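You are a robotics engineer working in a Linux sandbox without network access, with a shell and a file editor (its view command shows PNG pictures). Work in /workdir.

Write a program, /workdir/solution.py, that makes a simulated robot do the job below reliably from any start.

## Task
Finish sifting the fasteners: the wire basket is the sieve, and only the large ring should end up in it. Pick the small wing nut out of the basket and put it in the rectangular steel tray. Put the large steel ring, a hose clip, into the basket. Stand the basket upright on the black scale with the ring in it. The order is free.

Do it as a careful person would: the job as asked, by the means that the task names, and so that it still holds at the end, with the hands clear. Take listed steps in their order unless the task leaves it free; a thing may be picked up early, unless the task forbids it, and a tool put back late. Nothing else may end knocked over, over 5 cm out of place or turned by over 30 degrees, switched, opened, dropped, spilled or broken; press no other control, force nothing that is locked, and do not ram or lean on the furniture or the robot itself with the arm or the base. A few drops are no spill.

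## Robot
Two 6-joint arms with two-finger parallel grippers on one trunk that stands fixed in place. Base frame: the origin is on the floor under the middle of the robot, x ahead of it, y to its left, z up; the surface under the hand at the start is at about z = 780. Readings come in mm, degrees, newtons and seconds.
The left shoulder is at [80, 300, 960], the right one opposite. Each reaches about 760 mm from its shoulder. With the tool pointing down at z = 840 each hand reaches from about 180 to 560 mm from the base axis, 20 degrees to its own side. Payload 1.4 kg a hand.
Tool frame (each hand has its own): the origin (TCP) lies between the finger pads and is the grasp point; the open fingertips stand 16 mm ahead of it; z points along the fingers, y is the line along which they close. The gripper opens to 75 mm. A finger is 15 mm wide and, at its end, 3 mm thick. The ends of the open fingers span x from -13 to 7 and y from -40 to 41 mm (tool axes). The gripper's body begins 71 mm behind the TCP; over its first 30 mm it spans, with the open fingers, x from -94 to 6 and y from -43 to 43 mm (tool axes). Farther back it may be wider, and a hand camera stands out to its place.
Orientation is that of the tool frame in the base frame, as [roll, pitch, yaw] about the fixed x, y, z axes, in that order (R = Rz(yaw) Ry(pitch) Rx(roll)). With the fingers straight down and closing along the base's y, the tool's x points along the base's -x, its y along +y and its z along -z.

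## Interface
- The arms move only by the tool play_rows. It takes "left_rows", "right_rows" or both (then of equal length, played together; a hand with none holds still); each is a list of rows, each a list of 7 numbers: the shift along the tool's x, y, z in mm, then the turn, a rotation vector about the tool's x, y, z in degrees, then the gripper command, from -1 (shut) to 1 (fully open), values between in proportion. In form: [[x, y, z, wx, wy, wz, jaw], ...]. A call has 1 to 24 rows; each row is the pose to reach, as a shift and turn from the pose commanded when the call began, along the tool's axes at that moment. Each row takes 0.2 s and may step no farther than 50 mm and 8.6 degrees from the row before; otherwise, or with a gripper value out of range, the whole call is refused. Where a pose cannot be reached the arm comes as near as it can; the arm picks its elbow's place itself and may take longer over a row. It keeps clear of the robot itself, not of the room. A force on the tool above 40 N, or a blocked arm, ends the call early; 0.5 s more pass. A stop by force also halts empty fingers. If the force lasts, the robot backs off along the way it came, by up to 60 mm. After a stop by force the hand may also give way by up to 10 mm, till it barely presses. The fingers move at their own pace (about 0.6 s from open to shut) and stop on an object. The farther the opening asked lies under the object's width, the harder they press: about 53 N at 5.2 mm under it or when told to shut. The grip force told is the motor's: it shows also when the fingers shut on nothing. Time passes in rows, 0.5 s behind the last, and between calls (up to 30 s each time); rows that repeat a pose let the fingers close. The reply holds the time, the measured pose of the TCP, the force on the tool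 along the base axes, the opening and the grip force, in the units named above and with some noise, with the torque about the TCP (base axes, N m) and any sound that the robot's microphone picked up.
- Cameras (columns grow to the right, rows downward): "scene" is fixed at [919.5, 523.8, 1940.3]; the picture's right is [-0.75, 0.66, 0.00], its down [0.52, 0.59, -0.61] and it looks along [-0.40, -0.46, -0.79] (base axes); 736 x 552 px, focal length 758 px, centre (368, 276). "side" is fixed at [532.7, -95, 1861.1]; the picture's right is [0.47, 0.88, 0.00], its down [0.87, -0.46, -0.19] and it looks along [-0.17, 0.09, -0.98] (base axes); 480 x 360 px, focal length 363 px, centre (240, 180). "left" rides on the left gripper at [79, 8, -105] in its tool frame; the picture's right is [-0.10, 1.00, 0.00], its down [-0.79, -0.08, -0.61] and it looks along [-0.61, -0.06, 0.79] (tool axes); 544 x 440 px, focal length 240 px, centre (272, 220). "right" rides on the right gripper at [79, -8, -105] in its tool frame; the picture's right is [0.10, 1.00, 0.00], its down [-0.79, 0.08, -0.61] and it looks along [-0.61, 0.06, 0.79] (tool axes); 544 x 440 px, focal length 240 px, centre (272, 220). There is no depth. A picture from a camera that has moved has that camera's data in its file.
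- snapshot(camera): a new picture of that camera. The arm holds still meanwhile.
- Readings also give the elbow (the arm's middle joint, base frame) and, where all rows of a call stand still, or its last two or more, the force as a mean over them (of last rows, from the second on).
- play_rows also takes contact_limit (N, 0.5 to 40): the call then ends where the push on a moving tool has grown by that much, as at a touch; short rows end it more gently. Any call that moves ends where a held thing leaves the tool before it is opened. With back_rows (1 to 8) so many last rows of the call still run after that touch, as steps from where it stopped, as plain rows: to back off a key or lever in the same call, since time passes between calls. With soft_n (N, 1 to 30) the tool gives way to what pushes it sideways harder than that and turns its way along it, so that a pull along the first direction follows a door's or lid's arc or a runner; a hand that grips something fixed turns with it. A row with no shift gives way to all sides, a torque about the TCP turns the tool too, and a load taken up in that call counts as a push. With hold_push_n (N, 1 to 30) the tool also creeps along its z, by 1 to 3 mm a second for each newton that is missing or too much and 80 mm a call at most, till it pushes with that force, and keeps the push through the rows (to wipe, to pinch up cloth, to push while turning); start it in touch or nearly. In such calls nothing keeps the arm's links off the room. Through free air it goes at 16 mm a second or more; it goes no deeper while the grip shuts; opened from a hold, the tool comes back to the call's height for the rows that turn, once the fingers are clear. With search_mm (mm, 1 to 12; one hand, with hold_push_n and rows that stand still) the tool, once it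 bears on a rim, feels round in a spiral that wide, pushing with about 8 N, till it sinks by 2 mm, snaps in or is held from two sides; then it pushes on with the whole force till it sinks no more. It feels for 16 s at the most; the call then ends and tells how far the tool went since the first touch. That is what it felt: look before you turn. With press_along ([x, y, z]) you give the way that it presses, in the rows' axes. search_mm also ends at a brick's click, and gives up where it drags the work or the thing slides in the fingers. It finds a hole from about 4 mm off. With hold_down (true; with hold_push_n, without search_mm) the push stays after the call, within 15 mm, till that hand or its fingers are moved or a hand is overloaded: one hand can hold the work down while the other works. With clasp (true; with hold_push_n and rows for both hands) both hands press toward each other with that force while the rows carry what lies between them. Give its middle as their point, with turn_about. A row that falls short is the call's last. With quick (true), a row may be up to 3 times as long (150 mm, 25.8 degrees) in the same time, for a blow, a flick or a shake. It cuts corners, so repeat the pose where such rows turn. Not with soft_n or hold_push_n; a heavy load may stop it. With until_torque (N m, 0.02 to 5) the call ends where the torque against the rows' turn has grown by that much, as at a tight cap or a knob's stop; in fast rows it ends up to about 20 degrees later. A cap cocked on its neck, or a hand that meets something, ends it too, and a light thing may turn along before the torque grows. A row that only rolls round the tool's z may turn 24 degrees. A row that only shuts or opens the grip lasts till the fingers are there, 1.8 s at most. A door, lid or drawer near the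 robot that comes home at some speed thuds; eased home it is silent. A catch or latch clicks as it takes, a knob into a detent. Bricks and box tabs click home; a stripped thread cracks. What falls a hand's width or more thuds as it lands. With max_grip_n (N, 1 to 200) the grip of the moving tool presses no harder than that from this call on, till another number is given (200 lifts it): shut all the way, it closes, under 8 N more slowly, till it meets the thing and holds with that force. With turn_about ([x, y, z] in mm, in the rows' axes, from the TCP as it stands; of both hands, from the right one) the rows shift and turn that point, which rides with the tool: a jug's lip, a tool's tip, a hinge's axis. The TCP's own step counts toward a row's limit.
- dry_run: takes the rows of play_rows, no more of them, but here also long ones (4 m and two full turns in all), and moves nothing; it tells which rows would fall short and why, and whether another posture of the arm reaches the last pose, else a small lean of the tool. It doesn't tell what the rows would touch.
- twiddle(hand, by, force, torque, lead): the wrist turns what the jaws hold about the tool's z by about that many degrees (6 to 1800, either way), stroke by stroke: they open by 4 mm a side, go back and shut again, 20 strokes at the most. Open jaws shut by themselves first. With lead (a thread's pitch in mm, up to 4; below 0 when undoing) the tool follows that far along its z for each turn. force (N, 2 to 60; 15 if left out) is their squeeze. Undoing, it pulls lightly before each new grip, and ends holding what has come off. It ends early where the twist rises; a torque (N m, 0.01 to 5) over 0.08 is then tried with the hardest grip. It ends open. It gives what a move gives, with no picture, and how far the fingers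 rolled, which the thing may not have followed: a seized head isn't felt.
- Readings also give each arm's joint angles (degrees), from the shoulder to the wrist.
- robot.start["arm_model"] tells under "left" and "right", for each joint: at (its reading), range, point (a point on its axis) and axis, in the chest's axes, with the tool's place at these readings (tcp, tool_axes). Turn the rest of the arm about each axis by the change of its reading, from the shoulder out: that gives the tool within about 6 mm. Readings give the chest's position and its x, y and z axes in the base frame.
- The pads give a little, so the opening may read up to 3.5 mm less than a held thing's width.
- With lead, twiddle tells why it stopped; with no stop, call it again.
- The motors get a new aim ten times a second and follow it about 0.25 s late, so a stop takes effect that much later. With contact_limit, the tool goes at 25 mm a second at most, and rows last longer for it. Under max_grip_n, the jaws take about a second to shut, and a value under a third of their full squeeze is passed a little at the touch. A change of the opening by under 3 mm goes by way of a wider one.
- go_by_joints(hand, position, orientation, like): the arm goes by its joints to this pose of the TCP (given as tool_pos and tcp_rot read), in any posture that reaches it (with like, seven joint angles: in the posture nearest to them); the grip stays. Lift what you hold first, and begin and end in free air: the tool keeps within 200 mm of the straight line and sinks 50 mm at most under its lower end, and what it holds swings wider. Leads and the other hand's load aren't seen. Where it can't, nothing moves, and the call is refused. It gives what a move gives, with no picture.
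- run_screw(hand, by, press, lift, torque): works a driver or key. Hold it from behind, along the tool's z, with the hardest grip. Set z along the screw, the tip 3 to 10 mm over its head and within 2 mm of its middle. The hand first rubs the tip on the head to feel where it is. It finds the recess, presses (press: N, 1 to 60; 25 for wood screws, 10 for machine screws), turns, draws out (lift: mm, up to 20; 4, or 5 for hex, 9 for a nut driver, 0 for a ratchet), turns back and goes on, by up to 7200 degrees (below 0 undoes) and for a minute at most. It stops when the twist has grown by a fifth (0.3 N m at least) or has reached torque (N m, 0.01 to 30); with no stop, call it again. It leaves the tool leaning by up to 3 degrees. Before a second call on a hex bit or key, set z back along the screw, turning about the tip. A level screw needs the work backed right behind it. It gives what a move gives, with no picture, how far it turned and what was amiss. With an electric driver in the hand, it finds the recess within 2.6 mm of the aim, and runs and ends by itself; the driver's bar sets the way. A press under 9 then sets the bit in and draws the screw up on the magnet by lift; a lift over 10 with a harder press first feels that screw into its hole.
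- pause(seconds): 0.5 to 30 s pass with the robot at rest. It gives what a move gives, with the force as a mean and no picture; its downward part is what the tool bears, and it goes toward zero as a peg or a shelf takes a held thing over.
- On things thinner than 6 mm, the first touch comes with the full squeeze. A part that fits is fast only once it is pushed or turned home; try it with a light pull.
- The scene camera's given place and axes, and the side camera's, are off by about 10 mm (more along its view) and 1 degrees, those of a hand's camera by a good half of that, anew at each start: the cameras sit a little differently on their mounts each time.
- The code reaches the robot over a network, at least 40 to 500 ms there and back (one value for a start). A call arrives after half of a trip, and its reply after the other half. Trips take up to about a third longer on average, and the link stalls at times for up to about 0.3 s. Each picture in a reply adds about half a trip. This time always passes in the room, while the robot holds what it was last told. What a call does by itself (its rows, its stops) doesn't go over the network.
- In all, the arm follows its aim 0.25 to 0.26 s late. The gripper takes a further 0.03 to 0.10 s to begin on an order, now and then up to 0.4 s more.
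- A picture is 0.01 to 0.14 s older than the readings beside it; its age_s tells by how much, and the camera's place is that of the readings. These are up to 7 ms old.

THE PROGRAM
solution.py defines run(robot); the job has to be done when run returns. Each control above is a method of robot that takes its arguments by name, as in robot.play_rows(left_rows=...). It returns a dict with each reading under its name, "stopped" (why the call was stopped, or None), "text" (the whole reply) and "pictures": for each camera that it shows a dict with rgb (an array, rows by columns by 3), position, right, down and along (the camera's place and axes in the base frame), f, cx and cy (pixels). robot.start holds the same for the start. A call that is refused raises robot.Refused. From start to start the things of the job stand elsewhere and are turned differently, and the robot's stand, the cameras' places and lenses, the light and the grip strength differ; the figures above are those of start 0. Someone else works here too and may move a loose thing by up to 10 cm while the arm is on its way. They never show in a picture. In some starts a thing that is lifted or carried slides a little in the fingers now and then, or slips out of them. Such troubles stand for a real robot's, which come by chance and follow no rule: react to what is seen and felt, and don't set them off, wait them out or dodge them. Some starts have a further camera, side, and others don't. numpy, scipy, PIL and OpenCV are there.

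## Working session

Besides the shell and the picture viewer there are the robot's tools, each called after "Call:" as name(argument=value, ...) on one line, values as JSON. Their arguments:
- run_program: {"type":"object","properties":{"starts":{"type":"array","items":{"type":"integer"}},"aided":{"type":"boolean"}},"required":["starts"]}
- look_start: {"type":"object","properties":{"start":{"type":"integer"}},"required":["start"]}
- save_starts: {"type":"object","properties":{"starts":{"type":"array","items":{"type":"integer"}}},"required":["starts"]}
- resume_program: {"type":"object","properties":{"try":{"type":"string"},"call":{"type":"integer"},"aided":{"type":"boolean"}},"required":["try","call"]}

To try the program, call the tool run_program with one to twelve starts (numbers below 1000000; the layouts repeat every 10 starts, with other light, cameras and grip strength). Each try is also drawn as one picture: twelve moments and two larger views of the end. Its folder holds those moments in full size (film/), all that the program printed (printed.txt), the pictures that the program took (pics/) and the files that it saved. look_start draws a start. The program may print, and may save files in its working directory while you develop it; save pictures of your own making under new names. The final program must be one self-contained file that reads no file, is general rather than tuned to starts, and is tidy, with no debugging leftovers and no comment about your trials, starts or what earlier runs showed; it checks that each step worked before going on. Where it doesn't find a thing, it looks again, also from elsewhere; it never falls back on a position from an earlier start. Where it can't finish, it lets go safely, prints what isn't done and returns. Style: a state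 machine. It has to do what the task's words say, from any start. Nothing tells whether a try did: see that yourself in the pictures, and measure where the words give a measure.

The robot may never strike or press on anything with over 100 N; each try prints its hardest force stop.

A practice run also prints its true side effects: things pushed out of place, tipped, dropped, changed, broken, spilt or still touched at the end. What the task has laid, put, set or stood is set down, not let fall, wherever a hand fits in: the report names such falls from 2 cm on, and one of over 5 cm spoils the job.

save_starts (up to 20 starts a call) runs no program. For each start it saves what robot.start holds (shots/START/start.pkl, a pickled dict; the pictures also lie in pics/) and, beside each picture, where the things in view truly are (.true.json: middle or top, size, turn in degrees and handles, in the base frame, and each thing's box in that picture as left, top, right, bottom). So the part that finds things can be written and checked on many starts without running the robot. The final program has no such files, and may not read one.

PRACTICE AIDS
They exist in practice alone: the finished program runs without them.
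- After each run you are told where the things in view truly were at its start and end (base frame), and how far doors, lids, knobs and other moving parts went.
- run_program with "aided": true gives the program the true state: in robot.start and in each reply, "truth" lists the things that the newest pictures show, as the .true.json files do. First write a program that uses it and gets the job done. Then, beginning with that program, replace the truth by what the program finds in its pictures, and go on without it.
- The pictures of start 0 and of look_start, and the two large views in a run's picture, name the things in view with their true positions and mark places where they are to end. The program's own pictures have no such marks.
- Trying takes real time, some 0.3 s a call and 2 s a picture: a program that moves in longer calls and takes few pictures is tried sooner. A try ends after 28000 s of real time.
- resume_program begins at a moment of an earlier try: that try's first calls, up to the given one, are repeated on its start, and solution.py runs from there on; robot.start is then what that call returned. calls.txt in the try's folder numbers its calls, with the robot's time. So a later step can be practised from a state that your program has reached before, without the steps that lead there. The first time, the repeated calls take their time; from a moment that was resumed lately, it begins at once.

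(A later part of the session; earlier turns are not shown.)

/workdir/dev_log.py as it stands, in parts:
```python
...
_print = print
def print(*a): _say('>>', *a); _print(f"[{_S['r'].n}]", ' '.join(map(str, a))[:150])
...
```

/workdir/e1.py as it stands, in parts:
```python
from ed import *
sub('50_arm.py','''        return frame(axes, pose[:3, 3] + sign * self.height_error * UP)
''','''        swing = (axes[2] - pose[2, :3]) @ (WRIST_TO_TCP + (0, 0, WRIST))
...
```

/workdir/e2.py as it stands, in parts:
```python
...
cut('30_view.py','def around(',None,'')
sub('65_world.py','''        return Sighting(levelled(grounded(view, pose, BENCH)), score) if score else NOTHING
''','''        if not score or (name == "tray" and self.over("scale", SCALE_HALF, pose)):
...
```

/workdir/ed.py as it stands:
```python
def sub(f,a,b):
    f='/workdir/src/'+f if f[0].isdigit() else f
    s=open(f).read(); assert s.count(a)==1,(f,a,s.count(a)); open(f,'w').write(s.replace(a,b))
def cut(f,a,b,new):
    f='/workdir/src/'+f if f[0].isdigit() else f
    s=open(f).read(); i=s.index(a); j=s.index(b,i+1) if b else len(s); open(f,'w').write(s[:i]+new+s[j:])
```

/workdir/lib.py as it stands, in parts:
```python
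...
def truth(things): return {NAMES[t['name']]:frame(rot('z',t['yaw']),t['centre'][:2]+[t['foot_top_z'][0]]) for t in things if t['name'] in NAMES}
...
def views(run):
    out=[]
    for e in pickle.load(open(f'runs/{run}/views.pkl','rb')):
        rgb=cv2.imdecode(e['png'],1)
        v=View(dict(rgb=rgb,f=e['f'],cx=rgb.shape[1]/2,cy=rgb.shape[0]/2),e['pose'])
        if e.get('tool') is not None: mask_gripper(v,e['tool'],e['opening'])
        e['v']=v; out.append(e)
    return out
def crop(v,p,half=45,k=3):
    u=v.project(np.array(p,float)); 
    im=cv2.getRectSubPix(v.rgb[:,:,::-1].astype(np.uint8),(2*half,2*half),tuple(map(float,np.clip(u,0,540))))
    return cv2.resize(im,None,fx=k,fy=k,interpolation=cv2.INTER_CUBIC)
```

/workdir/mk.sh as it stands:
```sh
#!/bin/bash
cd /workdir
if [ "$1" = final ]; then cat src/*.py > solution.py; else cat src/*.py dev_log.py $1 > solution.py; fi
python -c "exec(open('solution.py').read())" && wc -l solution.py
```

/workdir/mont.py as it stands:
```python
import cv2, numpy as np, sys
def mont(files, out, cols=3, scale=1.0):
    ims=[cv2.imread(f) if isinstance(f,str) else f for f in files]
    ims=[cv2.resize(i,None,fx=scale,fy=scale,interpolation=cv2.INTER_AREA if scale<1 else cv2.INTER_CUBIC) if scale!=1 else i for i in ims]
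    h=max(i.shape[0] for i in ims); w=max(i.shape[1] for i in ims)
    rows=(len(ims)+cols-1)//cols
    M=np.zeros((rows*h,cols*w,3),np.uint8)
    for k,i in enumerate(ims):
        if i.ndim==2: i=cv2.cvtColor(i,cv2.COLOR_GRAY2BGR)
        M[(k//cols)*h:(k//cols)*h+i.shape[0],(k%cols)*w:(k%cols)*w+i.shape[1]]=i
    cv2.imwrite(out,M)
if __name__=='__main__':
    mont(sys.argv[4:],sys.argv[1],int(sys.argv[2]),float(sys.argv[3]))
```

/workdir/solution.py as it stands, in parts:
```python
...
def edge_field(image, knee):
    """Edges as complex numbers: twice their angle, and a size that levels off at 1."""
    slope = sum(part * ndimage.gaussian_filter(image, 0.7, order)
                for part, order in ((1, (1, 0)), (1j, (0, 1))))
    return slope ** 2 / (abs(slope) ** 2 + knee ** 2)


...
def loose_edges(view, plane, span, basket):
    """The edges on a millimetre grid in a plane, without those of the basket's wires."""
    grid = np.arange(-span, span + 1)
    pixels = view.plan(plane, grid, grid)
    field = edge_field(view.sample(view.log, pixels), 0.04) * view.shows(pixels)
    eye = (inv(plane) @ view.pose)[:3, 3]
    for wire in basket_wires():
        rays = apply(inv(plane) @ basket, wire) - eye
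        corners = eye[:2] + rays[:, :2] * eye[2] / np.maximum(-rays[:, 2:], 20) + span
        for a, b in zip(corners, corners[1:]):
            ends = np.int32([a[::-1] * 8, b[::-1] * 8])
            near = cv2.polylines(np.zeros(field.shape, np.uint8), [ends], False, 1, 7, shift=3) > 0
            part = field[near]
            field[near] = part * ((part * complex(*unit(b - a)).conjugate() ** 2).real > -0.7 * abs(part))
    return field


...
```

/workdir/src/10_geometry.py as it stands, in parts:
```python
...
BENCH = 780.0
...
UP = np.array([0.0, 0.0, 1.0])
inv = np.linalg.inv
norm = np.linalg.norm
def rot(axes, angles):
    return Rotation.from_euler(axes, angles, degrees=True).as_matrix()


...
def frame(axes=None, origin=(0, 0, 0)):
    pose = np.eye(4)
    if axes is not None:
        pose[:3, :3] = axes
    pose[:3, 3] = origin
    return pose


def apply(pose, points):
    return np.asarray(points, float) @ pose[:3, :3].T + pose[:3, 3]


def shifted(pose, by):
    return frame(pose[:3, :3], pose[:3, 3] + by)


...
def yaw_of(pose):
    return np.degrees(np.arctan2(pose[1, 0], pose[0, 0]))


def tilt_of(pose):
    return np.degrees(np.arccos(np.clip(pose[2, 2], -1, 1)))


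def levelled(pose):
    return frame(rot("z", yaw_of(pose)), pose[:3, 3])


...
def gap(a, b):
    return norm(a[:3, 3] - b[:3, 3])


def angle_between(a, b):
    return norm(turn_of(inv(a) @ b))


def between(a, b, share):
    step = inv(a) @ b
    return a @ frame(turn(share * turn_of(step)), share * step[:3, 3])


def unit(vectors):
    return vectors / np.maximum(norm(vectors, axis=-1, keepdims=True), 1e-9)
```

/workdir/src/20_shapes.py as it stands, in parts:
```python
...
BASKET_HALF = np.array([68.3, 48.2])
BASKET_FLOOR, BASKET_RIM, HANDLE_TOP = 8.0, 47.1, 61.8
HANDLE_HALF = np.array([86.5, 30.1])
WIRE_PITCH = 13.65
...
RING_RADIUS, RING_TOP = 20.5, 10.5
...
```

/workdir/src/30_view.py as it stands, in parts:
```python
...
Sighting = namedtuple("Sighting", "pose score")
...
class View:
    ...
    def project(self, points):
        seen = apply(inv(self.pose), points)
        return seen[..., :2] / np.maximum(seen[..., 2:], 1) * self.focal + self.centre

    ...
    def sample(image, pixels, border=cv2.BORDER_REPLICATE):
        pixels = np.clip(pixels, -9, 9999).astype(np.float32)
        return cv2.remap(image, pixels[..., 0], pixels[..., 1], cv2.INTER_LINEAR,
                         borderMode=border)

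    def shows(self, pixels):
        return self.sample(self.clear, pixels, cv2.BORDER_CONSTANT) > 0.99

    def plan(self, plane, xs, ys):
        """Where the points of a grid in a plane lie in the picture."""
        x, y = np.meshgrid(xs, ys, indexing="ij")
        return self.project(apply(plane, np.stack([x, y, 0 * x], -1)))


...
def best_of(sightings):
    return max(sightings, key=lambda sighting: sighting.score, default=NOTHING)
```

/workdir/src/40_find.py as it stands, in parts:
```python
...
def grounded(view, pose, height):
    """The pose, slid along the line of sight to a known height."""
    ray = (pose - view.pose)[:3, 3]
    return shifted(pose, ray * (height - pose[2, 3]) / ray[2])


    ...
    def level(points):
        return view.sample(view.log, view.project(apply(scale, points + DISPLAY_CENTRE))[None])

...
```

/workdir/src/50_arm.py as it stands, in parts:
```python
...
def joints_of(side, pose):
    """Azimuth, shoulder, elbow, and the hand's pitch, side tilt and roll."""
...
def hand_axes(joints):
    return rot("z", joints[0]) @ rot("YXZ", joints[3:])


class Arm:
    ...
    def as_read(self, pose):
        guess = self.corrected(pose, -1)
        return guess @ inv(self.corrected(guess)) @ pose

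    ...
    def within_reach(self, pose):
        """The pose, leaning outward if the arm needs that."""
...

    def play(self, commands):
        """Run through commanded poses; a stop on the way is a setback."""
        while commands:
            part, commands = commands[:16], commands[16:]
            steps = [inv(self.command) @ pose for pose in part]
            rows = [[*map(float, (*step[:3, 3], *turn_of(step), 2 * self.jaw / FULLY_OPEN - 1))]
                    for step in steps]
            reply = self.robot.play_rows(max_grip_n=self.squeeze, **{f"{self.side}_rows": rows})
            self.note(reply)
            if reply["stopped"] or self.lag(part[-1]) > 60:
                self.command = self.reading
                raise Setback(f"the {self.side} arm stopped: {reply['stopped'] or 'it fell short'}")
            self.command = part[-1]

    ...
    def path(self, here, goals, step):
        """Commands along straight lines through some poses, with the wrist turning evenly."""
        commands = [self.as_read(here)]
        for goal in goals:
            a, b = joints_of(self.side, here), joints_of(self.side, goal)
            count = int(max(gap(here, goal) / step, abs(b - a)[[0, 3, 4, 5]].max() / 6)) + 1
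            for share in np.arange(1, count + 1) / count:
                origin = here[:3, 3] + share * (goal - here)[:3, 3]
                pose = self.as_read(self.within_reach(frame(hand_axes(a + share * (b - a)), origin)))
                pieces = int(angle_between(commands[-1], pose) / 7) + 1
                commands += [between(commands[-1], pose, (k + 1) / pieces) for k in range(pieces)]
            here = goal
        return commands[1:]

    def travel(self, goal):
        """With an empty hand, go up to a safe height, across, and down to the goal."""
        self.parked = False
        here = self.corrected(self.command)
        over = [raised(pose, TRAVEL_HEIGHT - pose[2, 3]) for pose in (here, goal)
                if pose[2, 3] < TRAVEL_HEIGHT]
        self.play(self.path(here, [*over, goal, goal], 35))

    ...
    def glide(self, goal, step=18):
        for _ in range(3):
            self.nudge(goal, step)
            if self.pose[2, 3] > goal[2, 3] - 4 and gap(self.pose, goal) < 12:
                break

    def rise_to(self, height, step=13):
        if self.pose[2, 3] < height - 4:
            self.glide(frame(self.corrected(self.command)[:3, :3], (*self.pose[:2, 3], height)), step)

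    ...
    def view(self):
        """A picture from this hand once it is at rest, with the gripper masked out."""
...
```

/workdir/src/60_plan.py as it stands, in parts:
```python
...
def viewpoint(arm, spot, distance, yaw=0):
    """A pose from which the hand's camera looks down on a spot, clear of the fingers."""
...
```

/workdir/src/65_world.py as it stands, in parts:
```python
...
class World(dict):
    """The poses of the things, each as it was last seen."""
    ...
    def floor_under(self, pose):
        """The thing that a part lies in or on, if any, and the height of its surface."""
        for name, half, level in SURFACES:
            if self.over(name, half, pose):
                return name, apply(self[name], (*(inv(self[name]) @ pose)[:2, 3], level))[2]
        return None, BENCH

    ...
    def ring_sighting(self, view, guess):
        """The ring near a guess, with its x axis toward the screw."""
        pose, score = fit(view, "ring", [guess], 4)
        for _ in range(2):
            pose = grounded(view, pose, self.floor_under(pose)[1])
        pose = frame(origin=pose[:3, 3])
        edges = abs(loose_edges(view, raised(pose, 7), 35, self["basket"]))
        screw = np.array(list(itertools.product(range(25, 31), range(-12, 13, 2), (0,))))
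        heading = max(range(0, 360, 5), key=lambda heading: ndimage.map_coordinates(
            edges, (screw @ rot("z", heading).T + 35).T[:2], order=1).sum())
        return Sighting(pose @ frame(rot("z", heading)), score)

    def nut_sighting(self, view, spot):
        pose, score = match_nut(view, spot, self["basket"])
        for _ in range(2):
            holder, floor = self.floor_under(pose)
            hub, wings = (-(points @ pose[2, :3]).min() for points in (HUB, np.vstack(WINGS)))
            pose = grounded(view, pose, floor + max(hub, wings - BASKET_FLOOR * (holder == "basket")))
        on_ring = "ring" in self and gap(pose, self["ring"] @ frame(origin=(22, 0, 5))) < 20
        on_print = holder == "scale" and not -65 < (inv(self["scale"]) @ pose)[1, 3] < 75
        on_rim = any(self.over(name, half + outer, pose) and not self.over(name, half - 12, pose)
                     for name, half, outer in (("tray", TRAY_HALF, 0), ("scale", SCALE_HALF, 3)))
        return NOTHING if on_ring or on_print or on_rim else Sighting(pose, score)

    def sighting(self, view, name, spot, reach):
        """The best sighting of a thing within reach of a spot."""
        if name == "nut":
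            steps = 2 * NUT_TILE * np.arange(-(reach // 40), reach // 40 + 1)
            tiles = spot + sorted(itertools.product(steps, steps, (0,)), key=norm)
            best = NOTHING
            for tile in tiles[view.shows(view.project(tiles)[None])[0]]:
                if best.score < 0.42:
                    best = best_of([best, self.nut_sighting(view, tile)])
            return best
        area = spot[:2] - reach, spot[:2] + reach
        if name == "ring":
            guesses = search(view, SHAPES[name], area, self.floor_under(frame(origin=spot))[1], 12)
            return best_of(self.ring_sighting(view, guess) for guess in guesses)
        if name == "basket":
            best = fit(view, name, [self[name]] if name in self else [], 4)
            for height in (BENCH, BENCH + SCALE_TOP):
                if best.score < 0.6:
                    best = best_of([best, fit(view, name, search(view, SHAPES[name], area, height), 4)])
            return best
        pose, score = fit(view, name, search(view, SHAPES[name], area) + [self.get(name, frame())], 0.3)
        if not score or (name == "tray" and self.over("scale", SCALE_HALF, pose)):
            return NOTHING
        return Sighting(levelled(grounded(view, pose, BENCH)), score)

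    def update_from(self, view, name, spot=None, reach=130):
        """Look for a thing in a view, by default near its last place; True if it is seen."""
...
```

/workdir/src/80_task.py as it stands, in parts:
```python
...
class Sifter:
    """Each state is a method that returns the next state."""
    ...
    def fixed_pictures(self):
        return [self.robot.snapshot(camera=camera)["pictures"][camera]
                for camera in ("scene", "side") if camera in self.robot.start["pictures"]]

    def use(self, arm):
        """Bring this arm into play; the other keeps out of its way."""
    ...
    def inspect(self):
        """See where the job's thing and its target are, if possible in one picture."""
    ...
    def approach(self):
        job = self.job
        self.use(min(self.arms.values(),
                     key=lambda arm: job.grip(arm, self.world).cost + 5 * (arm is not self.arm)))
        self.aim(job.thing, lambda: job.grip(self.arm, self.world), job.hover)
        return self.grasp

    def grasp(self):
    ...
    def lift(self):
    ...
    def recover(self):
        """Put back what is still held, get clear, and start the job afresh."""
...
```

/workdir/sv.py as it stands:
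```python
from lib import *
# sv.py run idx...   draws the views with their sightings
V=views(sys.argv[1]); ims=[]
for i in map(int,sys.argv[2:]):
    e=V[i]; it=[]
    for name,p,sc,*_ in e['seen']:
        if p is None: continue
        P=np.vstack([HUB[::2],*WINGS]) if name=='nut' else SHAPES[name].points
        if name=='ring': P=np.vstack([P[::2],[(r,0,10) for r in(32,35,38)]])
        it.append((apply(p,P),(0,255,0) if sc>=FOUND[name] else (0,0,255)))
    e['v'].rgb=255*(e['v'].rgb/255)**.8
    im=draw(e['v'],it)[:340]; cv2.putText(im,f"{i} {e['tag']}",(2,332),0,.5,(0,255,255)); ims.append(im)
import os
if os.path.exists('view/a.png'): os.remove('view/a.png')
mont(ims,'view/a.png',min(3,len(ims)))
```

```bash
cd /workdir && grep -B5 '>> carry\|>> recover' runs/017_start22/log.txt | cut -c1-170; grep -B6 -A1 'STOP' runs/017_start21/log.txt | cut -c1-170; grep -h -A8 'carry:nut' runs/012_*/log.txt | grep -o 'see tray ....' | cut -c10- | sort | tr '\n' ' '; python sv.py 017_start22 $(grep -B3 '>> carry' runs/017_start22/log.txt | grep -o 'view#[0-9]*' | cut -c6-)
```

```text
[432 754s]    truth ring [360.0, -185.0, 860.0] -166.0 4
[433 756s]    truth ring [345.0, -254.0, 858.0] -165.0 1
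[433 758s] glide err [ 0.7 -0.7  1. ] 99.4/-0.2 94.9/-0.3 97.8/-0.3 94.1/0.0 95.3/-1.1 94.9/-0.8 95.2/-2.3
[434 758s] view#63 left [ 329.1 -253.6  876. ] open 16.4 drift  1.8
[434 758s]    see tray 0.46 [ 310.3 -290.6  780. ] yaw 78 tilt 0.0 err [-22.7 -32.6] tyaw -103.0
[434 758s] >> carry: the tray is not where it was
--
[482 850s]    truth ring [361.0, -183.0, 861.0] -166.0 5
[483 852s]    truth ring [344.0, -253.0, 858.0] -165.0 1
[483 854s] glide err [ 0.8 -1.3  0.4] 99.0/-0.8 95.7/-0.9 96.5/0.0 95.7/0.2 94.3/-0.8 95.2/-1.8 94.7/-1.8
[484 854s] view#69 left [ 328.6 -254.2  875. ] open 16.4 drift  1.6
[484 854s]    see tray 0.46 [ 310.2 -290.4  780. ] yaw 78 tilt 0.0 err [-22.8 -32.4] tyaw -103.0
[484 854s] >> carry: the tray is not where it was
--
[546 1006s] lower left 5.0 xy [0.8 2. ] ang 2.3 lean 40 yaw 37 61.2/1.7 44.5/1.7 41.8/2.9 42.1/4.1 41.5/5.3 40.9/8.6
[547 1009s] jaw 0 -> 0.0
[547 1009s] >> grasp: the fingers missed the nut
[547 1009s] == recover:nut
[548 1010s] jaw 32 -> 32.0
[549 1012s] >> recover: row 1 steps farther than a row can; nothing moved
[76 109s]    truth ring [336.0, -19.0, 786.0] 38.0 1
[76 112s] jaw 0 -> 2.6
[76 112s] == lift:ring
[79 117s] glide err [0.6 0.9 1.7] 20.2/1.1 30.5/-2.5 43.3/-2.2
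[79 117s] == carry:ring
[80 119s] glide err [-0.1 -1.  -1.5] 91.3/-3.0
[82 122s] STOP stopped in row 1 (right hand): the held thing left the tool; the commanded pose is now the measured one
[85 124s] == recover:ring
0.71 0.73 0.76 0.77 0.79 0.80 0.80 0.81 0.81 0.82 0.82 0.82 0.82 0.82 0.83 0.85 
```

View /workdir/view/a.png

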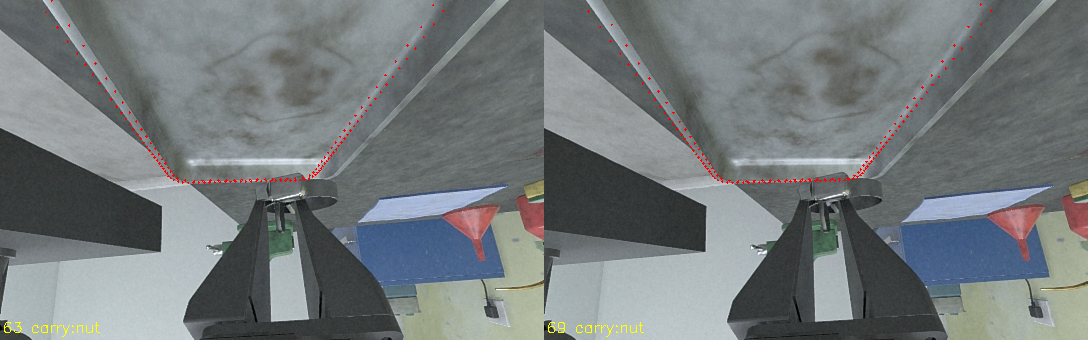

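```bash
cd /workdir && python - <<'E'
from ed import *
cut('50_arm.py','    def play(self, commands):','            steps = [inv','''    def play(self, poses):
        """Run through commanded poses; a stop on the way is a setback."""
        commands = []
        for a, b in zip([self.command, *poses], poses):
            pieces = int(max(gap(a, b) / 45, angle_between(a, b) / 7)) + 1
            commands += [between(a, b, (k + 1) / pieces) for k in range(pieces)]
        while commands:
            part, commands = commands[:16], commands[16:]
''')
cut('50_arm.py','        commands = [self.as_read(here)]','    def travel','''        commands = []
        for start, goal in zip([here, *goals], goals):
            a, b = joints_of(self.side, start), joints_of(self.side, goal)
            count = int(max(gap(start, goal) / step, abs(b - a)[[0, 3, 4, 5]].max() / 6)) + 1
            for share in np.arange(1, count + 1) / count:
                pose = frame(hand_axes(a + share * (b - a)), between(start, goal, share)[:3, 3])
                commands.append(self.as_read(self.within_reach(pose)))
        return commands

''')
E
grep -n -m1 -B12 -A12 'approach:nut' runs/017_start22/log.txt | cut -c1-150
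```

```text
337-[400 679s]    see scale nothing
338-[400 679s]    see nut 0.22 [362.7 316.9 787.8] yaw 31 tilt 32.8 err [-75.3  99.9] tyaw -89.0
339-[403 690s] view#57 right [ 400.5 -205.7  894.7] open 74.5 drift  1.5
340-[403 690s]    see tray 0.61 [ 334.5 -259.6  780. ] yaw 78 tilt 0.0 err [ 1.5 -1.6] tyaw -103.0
341-[403 690s]    see nut 0.27 [ 368.2 -252.4  789.9] yaw 109 tilt 41.8 err [ -69.8 -469.4] tyaw -89.0
342-[406 700s] view#58 left [436.8 193.1 906.7] open 75.1 drift  2.0
343-[406 700s]    see basket 0.84 [434.7 222.  797.9] yaw 91 tilt 0.9 err [-3.3 -0. ] tyaw -89.0
344-[406 700s]    see scale nothing
345-[406 700s]    see nut 0.44 [435.  216.9 812.9] yaw 88 tilt 24.1 err [-3.  -0.1] tyaw -89.0
346-[406 700s]    see tray 0.04 [ 454.4 -134.   780. ] yaw 116 tilt 0.0 err [121.4 124. ] tyaw -103.0
347-[409 709s] view#59 right [ 289.6 -266.   998.8] open 74.5 drift  0.9
348-[409 709s]    see tray 0.73 [ 330.1 -259.   780. ] yaw 79 tilt 0.0 err [-2.9 -1. ] tyaw -103.0
349:[409 709s] == approach:nut
350-[413 720s] view#60 left [431.8 226.7 903.2] open 33.8 drift  1.8
351-[413 720s]    see basket 0.80 [435.8 222.4 793.5] yaw 92 tilt 1.3 err [-2.2  0.4] tyaw -89.0
352-[413 720s]    see scale 0.58 [416.7 220.  780. ] yaw -90 tilt 0.0 err [-3.3 -0. ] tyaw -90.0
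353-[413 720s]    see nut nothing
354-[413 720s] == grasp:nut cost 20
355-[416 726s] lower left -2.3 xy [-0.8 -0.3] ang 0.8 lean 40 yaw -92 108.7/1.3 91.0/1.3 80.4/2.2
356-[417 726s] view#61 left [434.3 223.2 860.4] open 33.8 drift  1.6
357-[417 726s]    see basket 0.65 [436.4 222.3 793.8] yaw 91 tilt 1.7 err [-1.6  0.3] tyaw -89.0
358-[417 726s]    see scale nothing
359-[417 726s]    see nut 0.20 [443.1 214.  813.6] yaw 39 tilt 129.1 err [ 5.1 -3. ] tyaw -89.0
360-[421 732s] lower left 0.1 xy [-0.4 -0.8] ang 0.5 lean 40 yaw -92 62.5/1.9 48.4/2.1 41.2/3.0 38.8/1.9
361-[422 732s]    truth ring [446.0, 218.0, 812.0] -166.0 1
```

```bash
cd /workdir && cat > probe6.py <<'E'


def _cycles(m):
    rng = np.random.default_rng()
    st = m.survey
    while st != m.next_job:
        try: st = st()
        except Setback: st = m.recover
    out = []; m.job = m.jobs[1]; home = m.world['ring'][:3, 3].copy(); fails = 0
    for v in range(14):
        m.tries.clear()
        try:
            m.inspect(); m.approach(); m.grasp(); m.lift(); arm = m.arm
            arm.rise_to(BENCH + 90); f = rng.uniform(.3, .8)
            p = home + f * (m.world['basket'][:3, 3] - home)
            d = p - (arm.pose @ m.held)[:3, 3]; d[2] = 0
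            arm.glide(shifted(arm.pose, d))
            arm.jaw = 22; w = unit(m.world['basket'][:3, 3] - home) * rng.uniform(0, 12)
            try: arm.play([shifted(arm.command, w * k) for k in (1, 2, 3)])
            except Setback: pass
            m.robot.pause(seconds=1); m.fixed_pictures(); t = m.robot.truth['hose clip']
            out.append(f"({norm((t['centre'] - p)[:2]):.0f}mm z{t['centre'][2] - BENCH:.0f} t{t.get('tilt')})")
            arm.opening = 30; m.recover(); fails = 0
        except Setback as e:
            out.append(str(e)[-22:]); m.recover(); fails += 1
            if 'nowhere' in str(e) or fails > 3:
                t = m.robot.truth['hose clip']; _S['tag'] = 'odd'
                if t['centre'][2] > 770:
                    m.use(m.arms['left' if t['centre'][1] > 0 else 'right'])
                    for off in ((0, 0), (-90, 0), (0, 90), (90, 0), (0, -90)):
                        m.arm.travel(viewpoint(m.arm, np.add(t['centre'], (*off, 0)), 230)); m.arm.view()
                break
    _print(' '.join(out))
Sifter.run = _cycles
E
./mk.sh probe6.py
```

```text
1369 solution.py
```

Call:
run_program(starts=[30,33,34,38], aided=true)

```text
start 30: the program ran to its end; ended at 194 s after 136 calls; force stops 0; side effects: hose clip was dropped, not set down; hose clip was let fall 6 cm into its place; picture: runs/018_start30/film.png
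truly, at the start (base frame, mm): wing nut middle [450.0, -50.0, 798.0], turned -90.0 degrees; drain tray middle [501.0, -278.0, 791.0], turned 10.0 degrees; hose clip middle [322.0, -34.0, 786.0], turned -12.0 degrees; wire basket middle [450.0, -50.0, 811.0], turned -90.0 degrees; parts scale pan top [488.0, 170.0, 798.0], turned -90.0 degrees; parts scale tare button middle [384.0, 115.0, 799.0], slid to -0.0 (shut 0.0, open 2.0); parts scale middle [470.0, 170.0, 789.0], turned -90.0 degrees
truly, at the end (base frame, mm): wing nut middle [496.0, -280.0, 794.0], turned -105.0 degrees; drain tray middle [501.0, -278.0, 791.0], turned 10.0 degrees; hose clip middle [379.0, -35.0, 804.0], turned -45.0 degrees; wire basket middle [450.0, -50.0, 811.0], turned -90.0 degrees; parts scale pan top [488.0, 170.0, 798.0], turned -90.0 degrees; parts scale tare button middle [384.0, 115.0, 799.0], slid to -0.0 (shut 0.0, open 2.0); parts scale middle [470.0, 170.0, 789.0], turned -90.0 degrees
truly, parts that move: parts scale tare button slides from 0 (shut) to 2 (open) mm: -0 at the start, -0 to -0 on the way, -0 at the end; vice jaw slides from 0 (shut) to 80 (open) mm: 0 at the start, 0 to 0 on the way, 0 at the end; vice screw bar turns from 0 (shut) to 200 (open) degrees: 0 at the start, 0 to 0 on the way, 0 at the end
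(4mm z24 t92)  is nowhere to be seen
calls 136 views 38 t 194 cpu 24

start 33: the program ran to its end; ended at 621 s after 358 calls; force stops 0; side effects: hose clip was let fall 5 cm into its place; picture: runs/018_start33/film.png
truly, at the start (base frame, mm): wing nut middle [500.0, 50.0, 798.0], turned -90.0 degrees; drain tray middle [464.0, -224.0, 791.0], turned -167.0 degrees; hose clip middle [375.0, -16.0, 786.0], turned -85.0 degrees; wire basket middle [500.0, 50.0, 811.0], turned -90.0 degrees; parts scale pan top [538.0, 270.0, 798.0], turned -90.0 degrees; parts scale tare button middle [434.0, 215.0, 799.0], slid to -0.0 (shut 0.0, open 2.0); parts scale middle [520.0, 270.0, 789.0], turned -90.0 degrees
truly, at the end (base frame, mm): wing nut middle [467.0, -230.0, 794.0], turned -88.0 degrees; drain tray middle [464.0, -224.0, 791.0], turned -167.0 degrees; hose clip middle [421.0, -6.0, 799.0], turned 77.0 degrees; wire basket middle [505.0, 47.0, 811.0], turned -89.0 degrees; parts scale pan top [538.0, 270.0, 798.0], turned -90.0 degrees; parts scale tare button middle [434.0, 215.0, 799.0], slid to -0.0 (shut 0.0, open 2.0); parts scale middle [520.0, 270.0, 789.0], turned -90.0 degrees; rusty flat bar middle [868.0, -191.0, 785.0], turned -152.0 degrees
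truly, parts that move: parts scale tare button slides from 0 (shut) to 2 (open) mm: -0 at the start, -0 to -0 on the way, -0 at the end; vice jaw slides from 0 (shut) to 80 (open) mm: 0 at the start, 0 to 0 on the way, 0 at the end; vice screw bar turns from 0 (shut) to 200 (open) degrees: 0 at the start, 0 to 0 on the way, 0 at the end
(33mm z12 t175) s caught in the basket s now the measured one (63mm z6 t0) (62mm z12 t175) (36mm z14 t1) (60mm z13 t173) (27mm z19 t91)  is nowhere to be seen
calls 358 views 78 t 620 cpu 43

start 34: the program ran to its end; ended at 237 s after 169 calls; force stops 0; side effects: hose clip was let fall 5 cm into its place; picture: runs/018_start34/film.png
truly, at the start (base frame, mm): wing nut middle [450.0, -50.0, 798.0], turned -90.0 degrees; drain tray middle [493.0, -321.0, 791.0], turned 62.0 degrees; hose clip middle [294.0, 144.0, 786.0], turned -154.0 degrees; wire basket middle [450.0, -50.0, 811.0], turned -90.0 degrees; parts scale pan top [488.0, 170.0, 798.0], turned -90.0 degrees; parts scale tare button middle [384.0, 115.0, 799.0], slid to -0.0 (shut 0.0, open 2.0); parts scale middle [470.0, 170.0, 789.0], turned -90.0 degrees
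truly, at the end (base frame, mm): wing nut middle [492.0, -322.0, 794.0], turned -90.0 degrees; drain tray middle [493.0, -321.0, 791.0], turned 62.0 degrees; hose clip middle [346.0, 31.0, 799.0], turned -113.0 degrees; wire basket middle [450.0, -50.0, 811.0], turned -90.0 degrees; parts scale pan top [488.0, 170.0, 798.0], turned -90.0 degrees; parts scale tare button middle [384.0, 115.0, 799.0], slid to -0.0 (shut 0.0, open 2.0); parts scale middle [470.0, 170.0, 789.0], turned -90.0 degrees
truly, parts that move: parts scale tare button slides from 0 (shut) to 2 (open) mm: -0 at the start, -0 to -0 on the way, -0 at the end; top spares chest drawer slides from 0 (shut) to 315 (open) mm: 0 at the start, 0 to 0 on the way, 0 at the end; vice jaw slides from 0 (shut) to 80 (open) mm: 0 at the start, 0 to 0 on the way, 0 at the end; vice screw bar turns from 0 (shut) to 200 (open) degrees: 0 at the start, 0 to 0 on the way, 0 at the end
(32mm z19 t91)  is nowhere to be seen
calls 169 views 41 t 237 cpu 25

start 38: the program ran to its end; ended at 382 s after 244 calls; force stops 0; side effects: hose clip was dropped, not set down; hose clip was let fall 5 cm into its place; picture: runs/018_start38/film.png
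truly, at the start (base frame, mm): wing nut middle [500.0, -50.0, 798.0], turned -90.0 degrees; drain tray middle [442.0, -304.0, 791.0], turned -1.0 degrees; hose clip middle [391.0, -117.0, 786.0], turned 132.0 degrees; wire basket middle [500.0, -50.0, 811.0], turned -90.0 degrees; parts scale pan top [538.0, 170.0, 798.0], turned -90.0 degrees; parts scale tare button middle [434.0, 115.0, 799.0], slid to -0.0 (shut 0.0, open 2.0); parts scale middle [520.0, 170.0, 789.0], turned -90.0 degrees
truly, at the end (base frame, mm): wing nut middle [438.0, -308.0, 794.0], turned -89.0 degrees; drain tray middle [442.0, -304.0, 791.0], turned -1.0 degrees; hose clip middle [437.0, -97.0, 798.0], turned 138.0 degrees; wire basket middle [500.0, -50.0, 811.0], turned -90.0 degrees; parts scale pan top [538.0, 170.0, 798.0], turned -90.0 degrees; parts scale tare button middle [434.0, 115.0, 799.0], slid to -0.0 (shut 0.0, open 2.0); parts scale middle [520.0, 170.0, 789.0], turned -90.0 degrees; rusty flat bar middle [868.0, -290.0, 785.0], turned -152.0 degrees
truly, parts that move: parts scale tare button slides from 0 (shut) to 2 (open) mm: -0 at the start, -0 to -0 on the way, -0 at the end; vice jaw slides from 0 (shut) to 80 (open) mm: 0 at the start, 0 to 0 on the way, 0 at the end; vice screw bar turns from 0 (shut) to 200 (open) degrees: 0 at the start, 0 to 0 on the way, 0 at the end; top spares chest drawer slides from 0 (shut) to 315 (open) mm: 0 at the start, 0 to 0 on the way, 0 at the end
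(55mm z13 t175) (38mm z14 t0) (54mm z5 t175) (27mm z5 t175) (4mm z18 t118)  is nowhere to be seen
calls 244 views 55 t 381 cpu 33
```

```bash
cd /workdir && cat > t26.py <<'E'
from lib import *
ims=[]
for run in ('018_start30','018_start33','018_start34','018_start38'):
    V=[e for e in views(run) if e['tag']=='odd']
    for e in V: ims.append(crop(e['v'],e['truth']['hose clip']['centre'],45,2.6))
    print(V[0]['truth']['hose clip'])
mont(ims,'view/a.png',5)
E
python t26.py
```

```text
{'name': 'hose clip', 'centre': [379.0, -35.0, 804.0], 'size': [42.0, 49.0, 12.0], 'yaw': -45.0, 'tilt': 92, 'foot_top_z': [779.0, 829.0]}
{'name': 'hose clip', 'centre': [421.0, -6.0, 799.0], 'size': [42.0, 49.0, 12.0], 'yaw': 77.0, 'tilt': 91, 'foot_top_z': [769.0, 828.0]}
{'name': 'hose clip', 'centre': [346.0, 31.0, 799.0], 'size': [42.0, 49.0, 12.0], 'yaw': -113.0, 'tilt': 91, 'foot_top_z': [769.0, 828.0]}
{'name': 'hose clip', 'centre': [437.0, -97.0, 798.0], 'size': [42.0, 49.0, 12.0], 'yaw': 138.0, 'tilt': 118, 'foot_top_z': [770.0, 826.0]}
```

View /workdir/view/a.png

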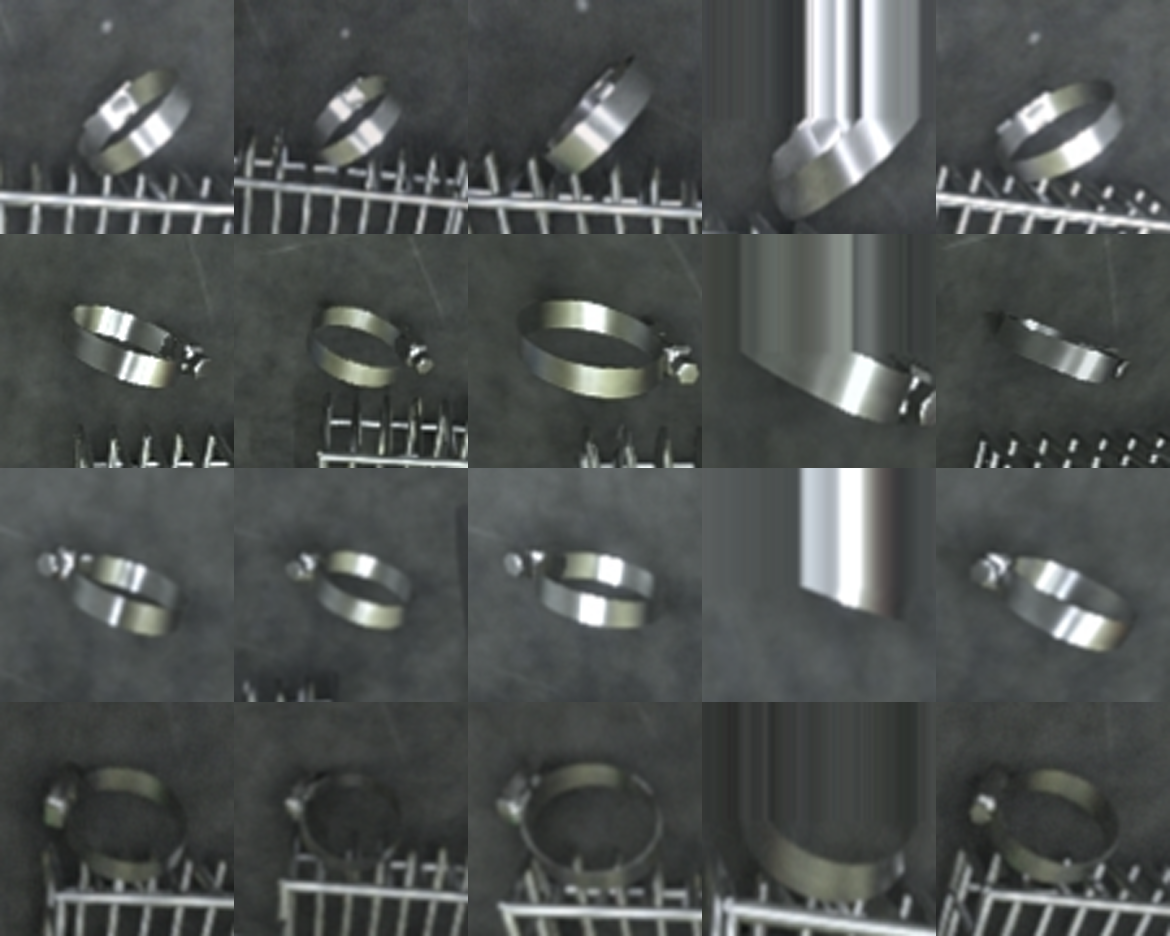

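```bash
cd /workdir && cp -r src bak/src_018 && cat > src/45_nut.py <<'E'
# ---------------------------------------------------------------- parts that lie any way up
# They mirror their surroundings, so they are recognised by the run of their edges alone.
# The nut's frame lies in the middle of its hub, with x along the wings.

SPAN, TILE = 24, 22
PATCH, FINE = 2 * SPAN + 1, 3


def circle(radius, z):
    angles = np.linspace(0, 2 * np.pi, 24, endpoint=False)
    return np.transpose([radius * np.cos(angles), radius * np.sin(angles), z + 0 * angles])


HUB_TOP, HUB_BASE = circle(6.3, 4.3), circle(7.8, -4.3)
HUB = np.vstack([HUB_TOP, HUB_BASE])
WINGS = [np.array([(s * x, y, z) for y in (-1.5, 1.5) for x, z in
                   ((7.5, -4.3), (14, 1), (18.5, 7), (19, 10), (17, 12.3), (14, 12.3), (6.3, 4.3))])
         for s in (-1, 1)]
BAND = np.stack([circle(RING_RADIUS, z) for z in (-4.5, 4.5)], 1)


def basket_wires():
    (a, b), (u, v) = BASKET_HALF, HANDLE_HALF
    wires = [[(a, b, BASKET_RIM), (-a, b, BASKET_RIM), (-a, -b, BASKET_RIM)],
             [(a, -b, 18.5), (a, b, 18.5)], [(u, -v, HANDLE_TOP), (u, v, HANDLE_TOP)]]
    wires += [[(0, y, 2.9), (a, y, 2.9), (a, y, HANDLE_TOP), (u, y, HANDLE_TOP)] for y in (-v, v)]
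    wires += [[(x, 0, 6.8), (x, 47, 6.8), (x, 47, BASKET_RIM)] for x in np.arange(-5, 6) * WIRE_PITCH]
    return [np.multiply(wire, (s, s, 1)) for wire in wires for s in (-1, 1)]


def edge_field(image, knee):
    """Edges as complex numbers: twice their angle, and a size that levels off at 1."""
    slope = sum(part * ndimage.gaussian_filter(image, 0.7, order)
                for part, order in ((1, (1, 0)), (1j, (0, 1))))
    return slope ** 2 / (abs(slope) ** 2 + knee ** 2)


def template(pieces, axes):
    """The edges of (convex piece, shade) pairs, seen from along z, on a millimetre grid."""
    image = np.zeros((PATCH * FINE, PATCH * FINE), np.uint8)
    for points, shade in pieces:
        pixels = ((points @ axes.T)[:, 1::-1] + PATCH / 2) * FINE - 0.5
        cv2.fillConvexPoly(image, cv2.convexHull(pixels.round().astype(np.int32)), shade)
    field = sum(edge_field((image == shade).reshape(PATCH, FINE, PATCH, FINE).mean((1, 3)), 1)
                for shade in range(5))
    return np.complex64(field / np.sqrt(72 * abs(field).sum())).ravel().view(np.float32)


def nut_pieces(axes):
    """The pieces of a nut with these axes, the farthest first."""
    far, near = sorted(WINGS, key=lambda wing: wing.mean(0) @ axes[2])
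    face = HUB_TOP if axes[2, 2] > 0 else HUB_BASE
    pieces = [(far, 1), (HUB, 2), (face, 3), (circle(3.3, face[0, 2]), 4), (near, 1)]
    if abs(axes[2, 2]) > abs(axes[2, 0]):
        pieces.sort(key=lambda piece: (piece[1] == 1) * axes[2, 2])
    return pieces


@functools.cache
def nut_templates():
    turns = []
    for tilt in range(0, 181, 18):
        spins = max(1, round(10 * np.sin(np.radians(tilt))))
        turns += itertools.product(range(0, 360, 12), (tilt,), np.arange(spins) * 180 / spins)
    turns = rot("ZXZ", turns)
    return turns, np.array([template(nut_pieces(axes), axes) for axes in turns])


@functools.cache
def band_templates():
    turns = rot("ZX", list(itertools.product(range(0, 360, 6), range(30, 91, 5))))
    pieces = [(np.vstack(pair), 1) for pair in zip(BAND, np.roll(BAND, 1, 0))]
    return turns, np.array([template(pieces, axes) for axes in turns])


def loose_edges(view, plane, span, basket):
    """The edges on a millimetre grid in a plane, without those of the basket's wires."""
    grid = np.arange(-span, span + 1)
    pixels = view.plan(plane, grid, grid)
    field = edge_field(view.sample(view.log, pixels), 0.04) * view.shows(pixels)
    eye = (inv(plane) @ view.pose)[:3, 3]
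    for wire in basket_wires():
        rays = apply(inv(plane) @ basket, wire) - eye
        corners = eye[:2] + rays[:, :2] * eye[2] / np.maximum(-rays[:, 2:], 20) + span
        for a, b in zip(corners, corners[1:]):
            ends = np.int32([a[::-1] * 8, b[::-1] * 8])
            near = cv2.polylines(np.zeros(field.shape, np.uint8), [ends], False, 1, 7, shift=3) > 0
            part = field[near]
            field[near] = part * ((part * complex(*unit(b - a)).conjugate() ** 2).real > -0.7 * abs(part))
    return field


def match(view, spot, basket, turns, templates, usual_tilt):
    """The best match within a tile around a spot; lying at the usual tilt counts in its favour."""
    z = unit(view.pose[:3, 3] - spot)
    x = unit(np.cross((0, 1, 0), z))
    plane = frame(np.transpose([x, np.cross(z, x), z]), spot)
    field = loose_edges(view, plane, TILE + SPAN, basket)
    field = np.complex64(field - ndimage.gaussian_filter(field, 5))
    windows = sliding_window_view(field, (PATCH, PATCH)).reshape(-1, PATCH ** 2)
    scores = templates @ windows.view(np.float32).T
    tilts = np.degrees(np.arccos(np.clip(turns[:, :, 2] @ plane[2, :3], -1, 1)))
    best = (scores.max(1) * (1 + 0.15 * (abs(tilts - usual_tilt) < 13))).argmax()
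    i, j = divmod(scores[best].argmax(), 2 * TILE + 1)
    return Sighting(plane @ frame(turns[best], (i - TILE, j - TILE, 0)), scores[best].max())


E
git mv 2>/dev/null; python - <<'E'
from ed import *
cut('65_world.py','    def nut_sighting','        for _ in range(2):\n            holder','''    def tipped_ring_sighting(self, view, spot):
        """The ring on its edge or leaning, with its x axis level."""
        spot = (*spot[:2], self.floor_under(frame(origin=spot))[1] + RING_RADIUS)
        pose, score = match(view, np.array(spot), self["basket"], *band_templates(), 90)
        across = np.cross(UP, pose[:3, 2])
        pose[:3, :3] = rot("ZX", (np.degrees(np.arctan2(across[1], across[0])), tilt_of(pose)))
        for _ in range(2):
            pose = grounded(view, pose, self.floor_under(pose)[1] - (BAND @ pose[2, :3]).min())
        return Sighting(pose, score)

    def nut_sighting(self, view, spot):
        pose, score = match(view, spot, self["basket"], *nut_templates(), 0)
        pose = levelled(pose) if tilt_of(pose) < 13 else pose
''')
sub('65_world.py','NUT_TILE','TILE')
E
cat > t27.py <<'E'
from lib import *
t0=time.time(); band_templates(); print(time.time()-t0)
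for run in ('018_start30','018_start33','018_start34','018_start38','010_start5'):
    o=[]; f=[]
    for i,e in enumerate(views(run)):
        t=e['truth']['hose clip']; v=e['v']; c=np.array(t['centre'])
        if not 15<(t.get('tilt') or 0)<165 or e['opening']<70: continue
        W=World(e['world'])
        for n,p,s,*_ in e['seen']:
            if n=='basket' and s>.45: W['basket']=p
        if e['tag']=='odd': W.update_from(v,'basket')
        spot=e['seen'][-1][3] if e['seen'] else c
        steps=44*np.arange(-2,3); tiles=spot+np.array(list(itertools.product(steps,steps,(0,))))
        R=[W.tipped_ring_sighting(v,q) for q in tiles[v.shows(v.project(tiles)[None])[0]]]
        a=best_of(r for r in R if norm(r.pose[:2,3]-c[:2])<25); b=best_of(r for r in R if norm(r.pose[:2,3]-c[:2])>50)
        if a.score: o.append(f"{a.score:.2f}/t{tilt_of(a.pose):.0f}/y{(yaw_of(a.pose)-t['yaw']+90)%180-90:.0f}/e{norm(a.pose[:2,3]-c[:2]):.0f}")
        if b.score: f.append(f'{b.score:.2f}{(W.floor_under(b.pose)[0] or "-")[0]}')
    print(run,*o[:14]); print('   false',*sorted(f)[::-1][:10])
print(time.time()-t0)
E
python t27.py
```

```text
0.9507579803466797
018_start30 0.51/t87/y-2/e8 0.51/t88/y-5/e7 0.48/t83/y-4/e7 0.47/t99/y1/e2 0.58/t87/y-2/e7 0.47/t85/y-1/e4 0.50/t86/y-1/e4 0.23/t99/y4/e21 0.48/t89/y-4/e8
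   false 0.44s 0.43t 0.42t 0.42t 0.37s 0.33- 0.31- 0.30s 0.30b 0.30-
018_start33 0.65/t90/y0/e13 0.60/t92/y-1/e16 0.71/t85/y2/e4 0.23/t97/y14/e14 0.54/t87/y1/e1 0.26/t77/y-6/e10 0.35/t99/y-4/e17 0.46/t91/y-1/e3 0.62/t91/y-2/e4 0.55/t92/y3/e2 0.46/t83/y-5/e6
   false 0.54s 0.41t 0.39- 0.38s 0.36t 0.36t 0.34- 0.32t 0.32- 0.31-
018_start34 0.53/t88/y-3/e8 0.43/t87/y-1/e5 0.45/t89/y3/e6 0.56/t88/y3/e10 0.46/t86/y2/e5 0.62/t91/y1/e5 0.50/t90/y-1/e6 0.15/t88/y-9/e24 0.50/t87/y-2/e6
   false 0.39- 0.38s 0.35t 0.35t 0.35s 0.35- 0.34s 0.33t 0.33t 0.32t
018_start38 0.39/t32/y-81/e5 0.38/t13/y81/e13 0.26/t21/y-3/e6 0.29/t87/y-40/e15 0.43/t89/y-41/e3 0.42/t32/y-81/e5 0.32/t5/y17/e9 0.37/t22/y-3/e6 0.42/t45/y-89/e3
   false 0.45- 0.43s 0.42- 0.38t 0.37t 0.37t 0.35s 0.32- 0.31- 0.30-
010_start5 0.51/t33/y-4/e7 0.44/t29/y-13/e9 0.16/t54/y18/e22 0.16/t86/y-13/e21 0.44/t42/y-7/e15 0.48/t77/y23/e20 0.43/t33/y12/e20 0.44/t82/y17/e22 0.20/t66/y35/e24 0.64/t40/y-5/e21 0.41/t28/y49/e18 0.56/t36/y-11/e17 0.40/t40/y-8/e16 0.46/t58/y-9/e16
   false 0.40t 0.39s 0.39- 0.36s 0.36s 0.34s 0.34- 0.33s 0.33s 0.33s
108.6666100025177
```

```bash
cd /workdir && python - <<'E'
from ed import *
sub('45_nut.py','range(30, 91, 5)','range(30, 76, 5)')
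E
python t27.py
```

```text
0.7079808712005615
018_start30 0.51/t87/y-2/e8 0.51/t88/y-5/e7 0.48/t83/y-4/e7 0.47/t99/y1/e2 0.58/t87/y-2/e7 0.47/t85/y-1/e4 0.35/t83/y-9/e2 0.48/t89/y-4/e8
   false 0.38s 0.31s 0.29t 0.29t 0.29- 0.27- 0.26t 0.26- 0.25s 0.24s
018_start33 0.65/t90/y0/e13 0.60/t92/y-1/e16 0.71/t85/y2/e4 0.23/t97/y14/e14 0.54/t87/y1/e1 0.21/t84/y1/e11 0.35/t99/y-4/e17 0.46/t91/y-1/e3 0.62/t91/y-2/e4 0.55/t92/y3/e2 0.29/t84/y11/e8
   false 0.31s 0.29t 0.29t 0.28t 0.28- 0.28- 0.27t 0.26- 0.25t 0.23-
018_start34 0.53/t88/y-3/e8 0.43/t87/y-1/e5 0.31/t82/y-6/e7 0.56/t88/y3/e10 0.46/t86/y2/e5 0.62/t91/y1/e5 0.50/t90/y-1/e6 0.15/t88/y-9/e24 0.50/t87/y-2/e6
   false 0.36s 0.35s 0.31t 0.30t 0.30s 0.30- 0.29t 0.29s 0.28t 0.28-
018_start38 0.39/t32/y-81/e5 0.38/t13/y81/e13 0.14/t80/y-45/e23 0.26/t21/y-3/e6 0.29/t87/y-40/e15 0.38/t74/y-40/e5 0.42/t32/y-81/e5 0.32/t5/y17/e9 0.37/t22/y-3/e6 0.14/t80/y-76/e23 0.42/t45/y-89/e3
   false 0.39s 0.31s 0.26t 0.26t 0.26t 0.26- 0.26- 0.25t 0.25s 0.25-
010_start5 0.51/t33/y-4/e7 0.13/t83/y-13/e24 0.44/t29/y-13/e9 0.44/t42/y-7/e15 0.48/t77/y23/e20 0.43/t33/y12/e20 0.44/t82/y17/e22 0.24/t79/y-75/e21 0.64/t40/y-5/e21 0.41/t28/y49/e18 0.56/t36/y-11/e17 0.40/t40/y-8/e16 0.46/t58/y-9/e16
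   false 0.36s 0.34s 0.32s 0.30- 0.30- 0.29s 0.27t 0.26s 0.26- 0.23s
87.79908013343811
```

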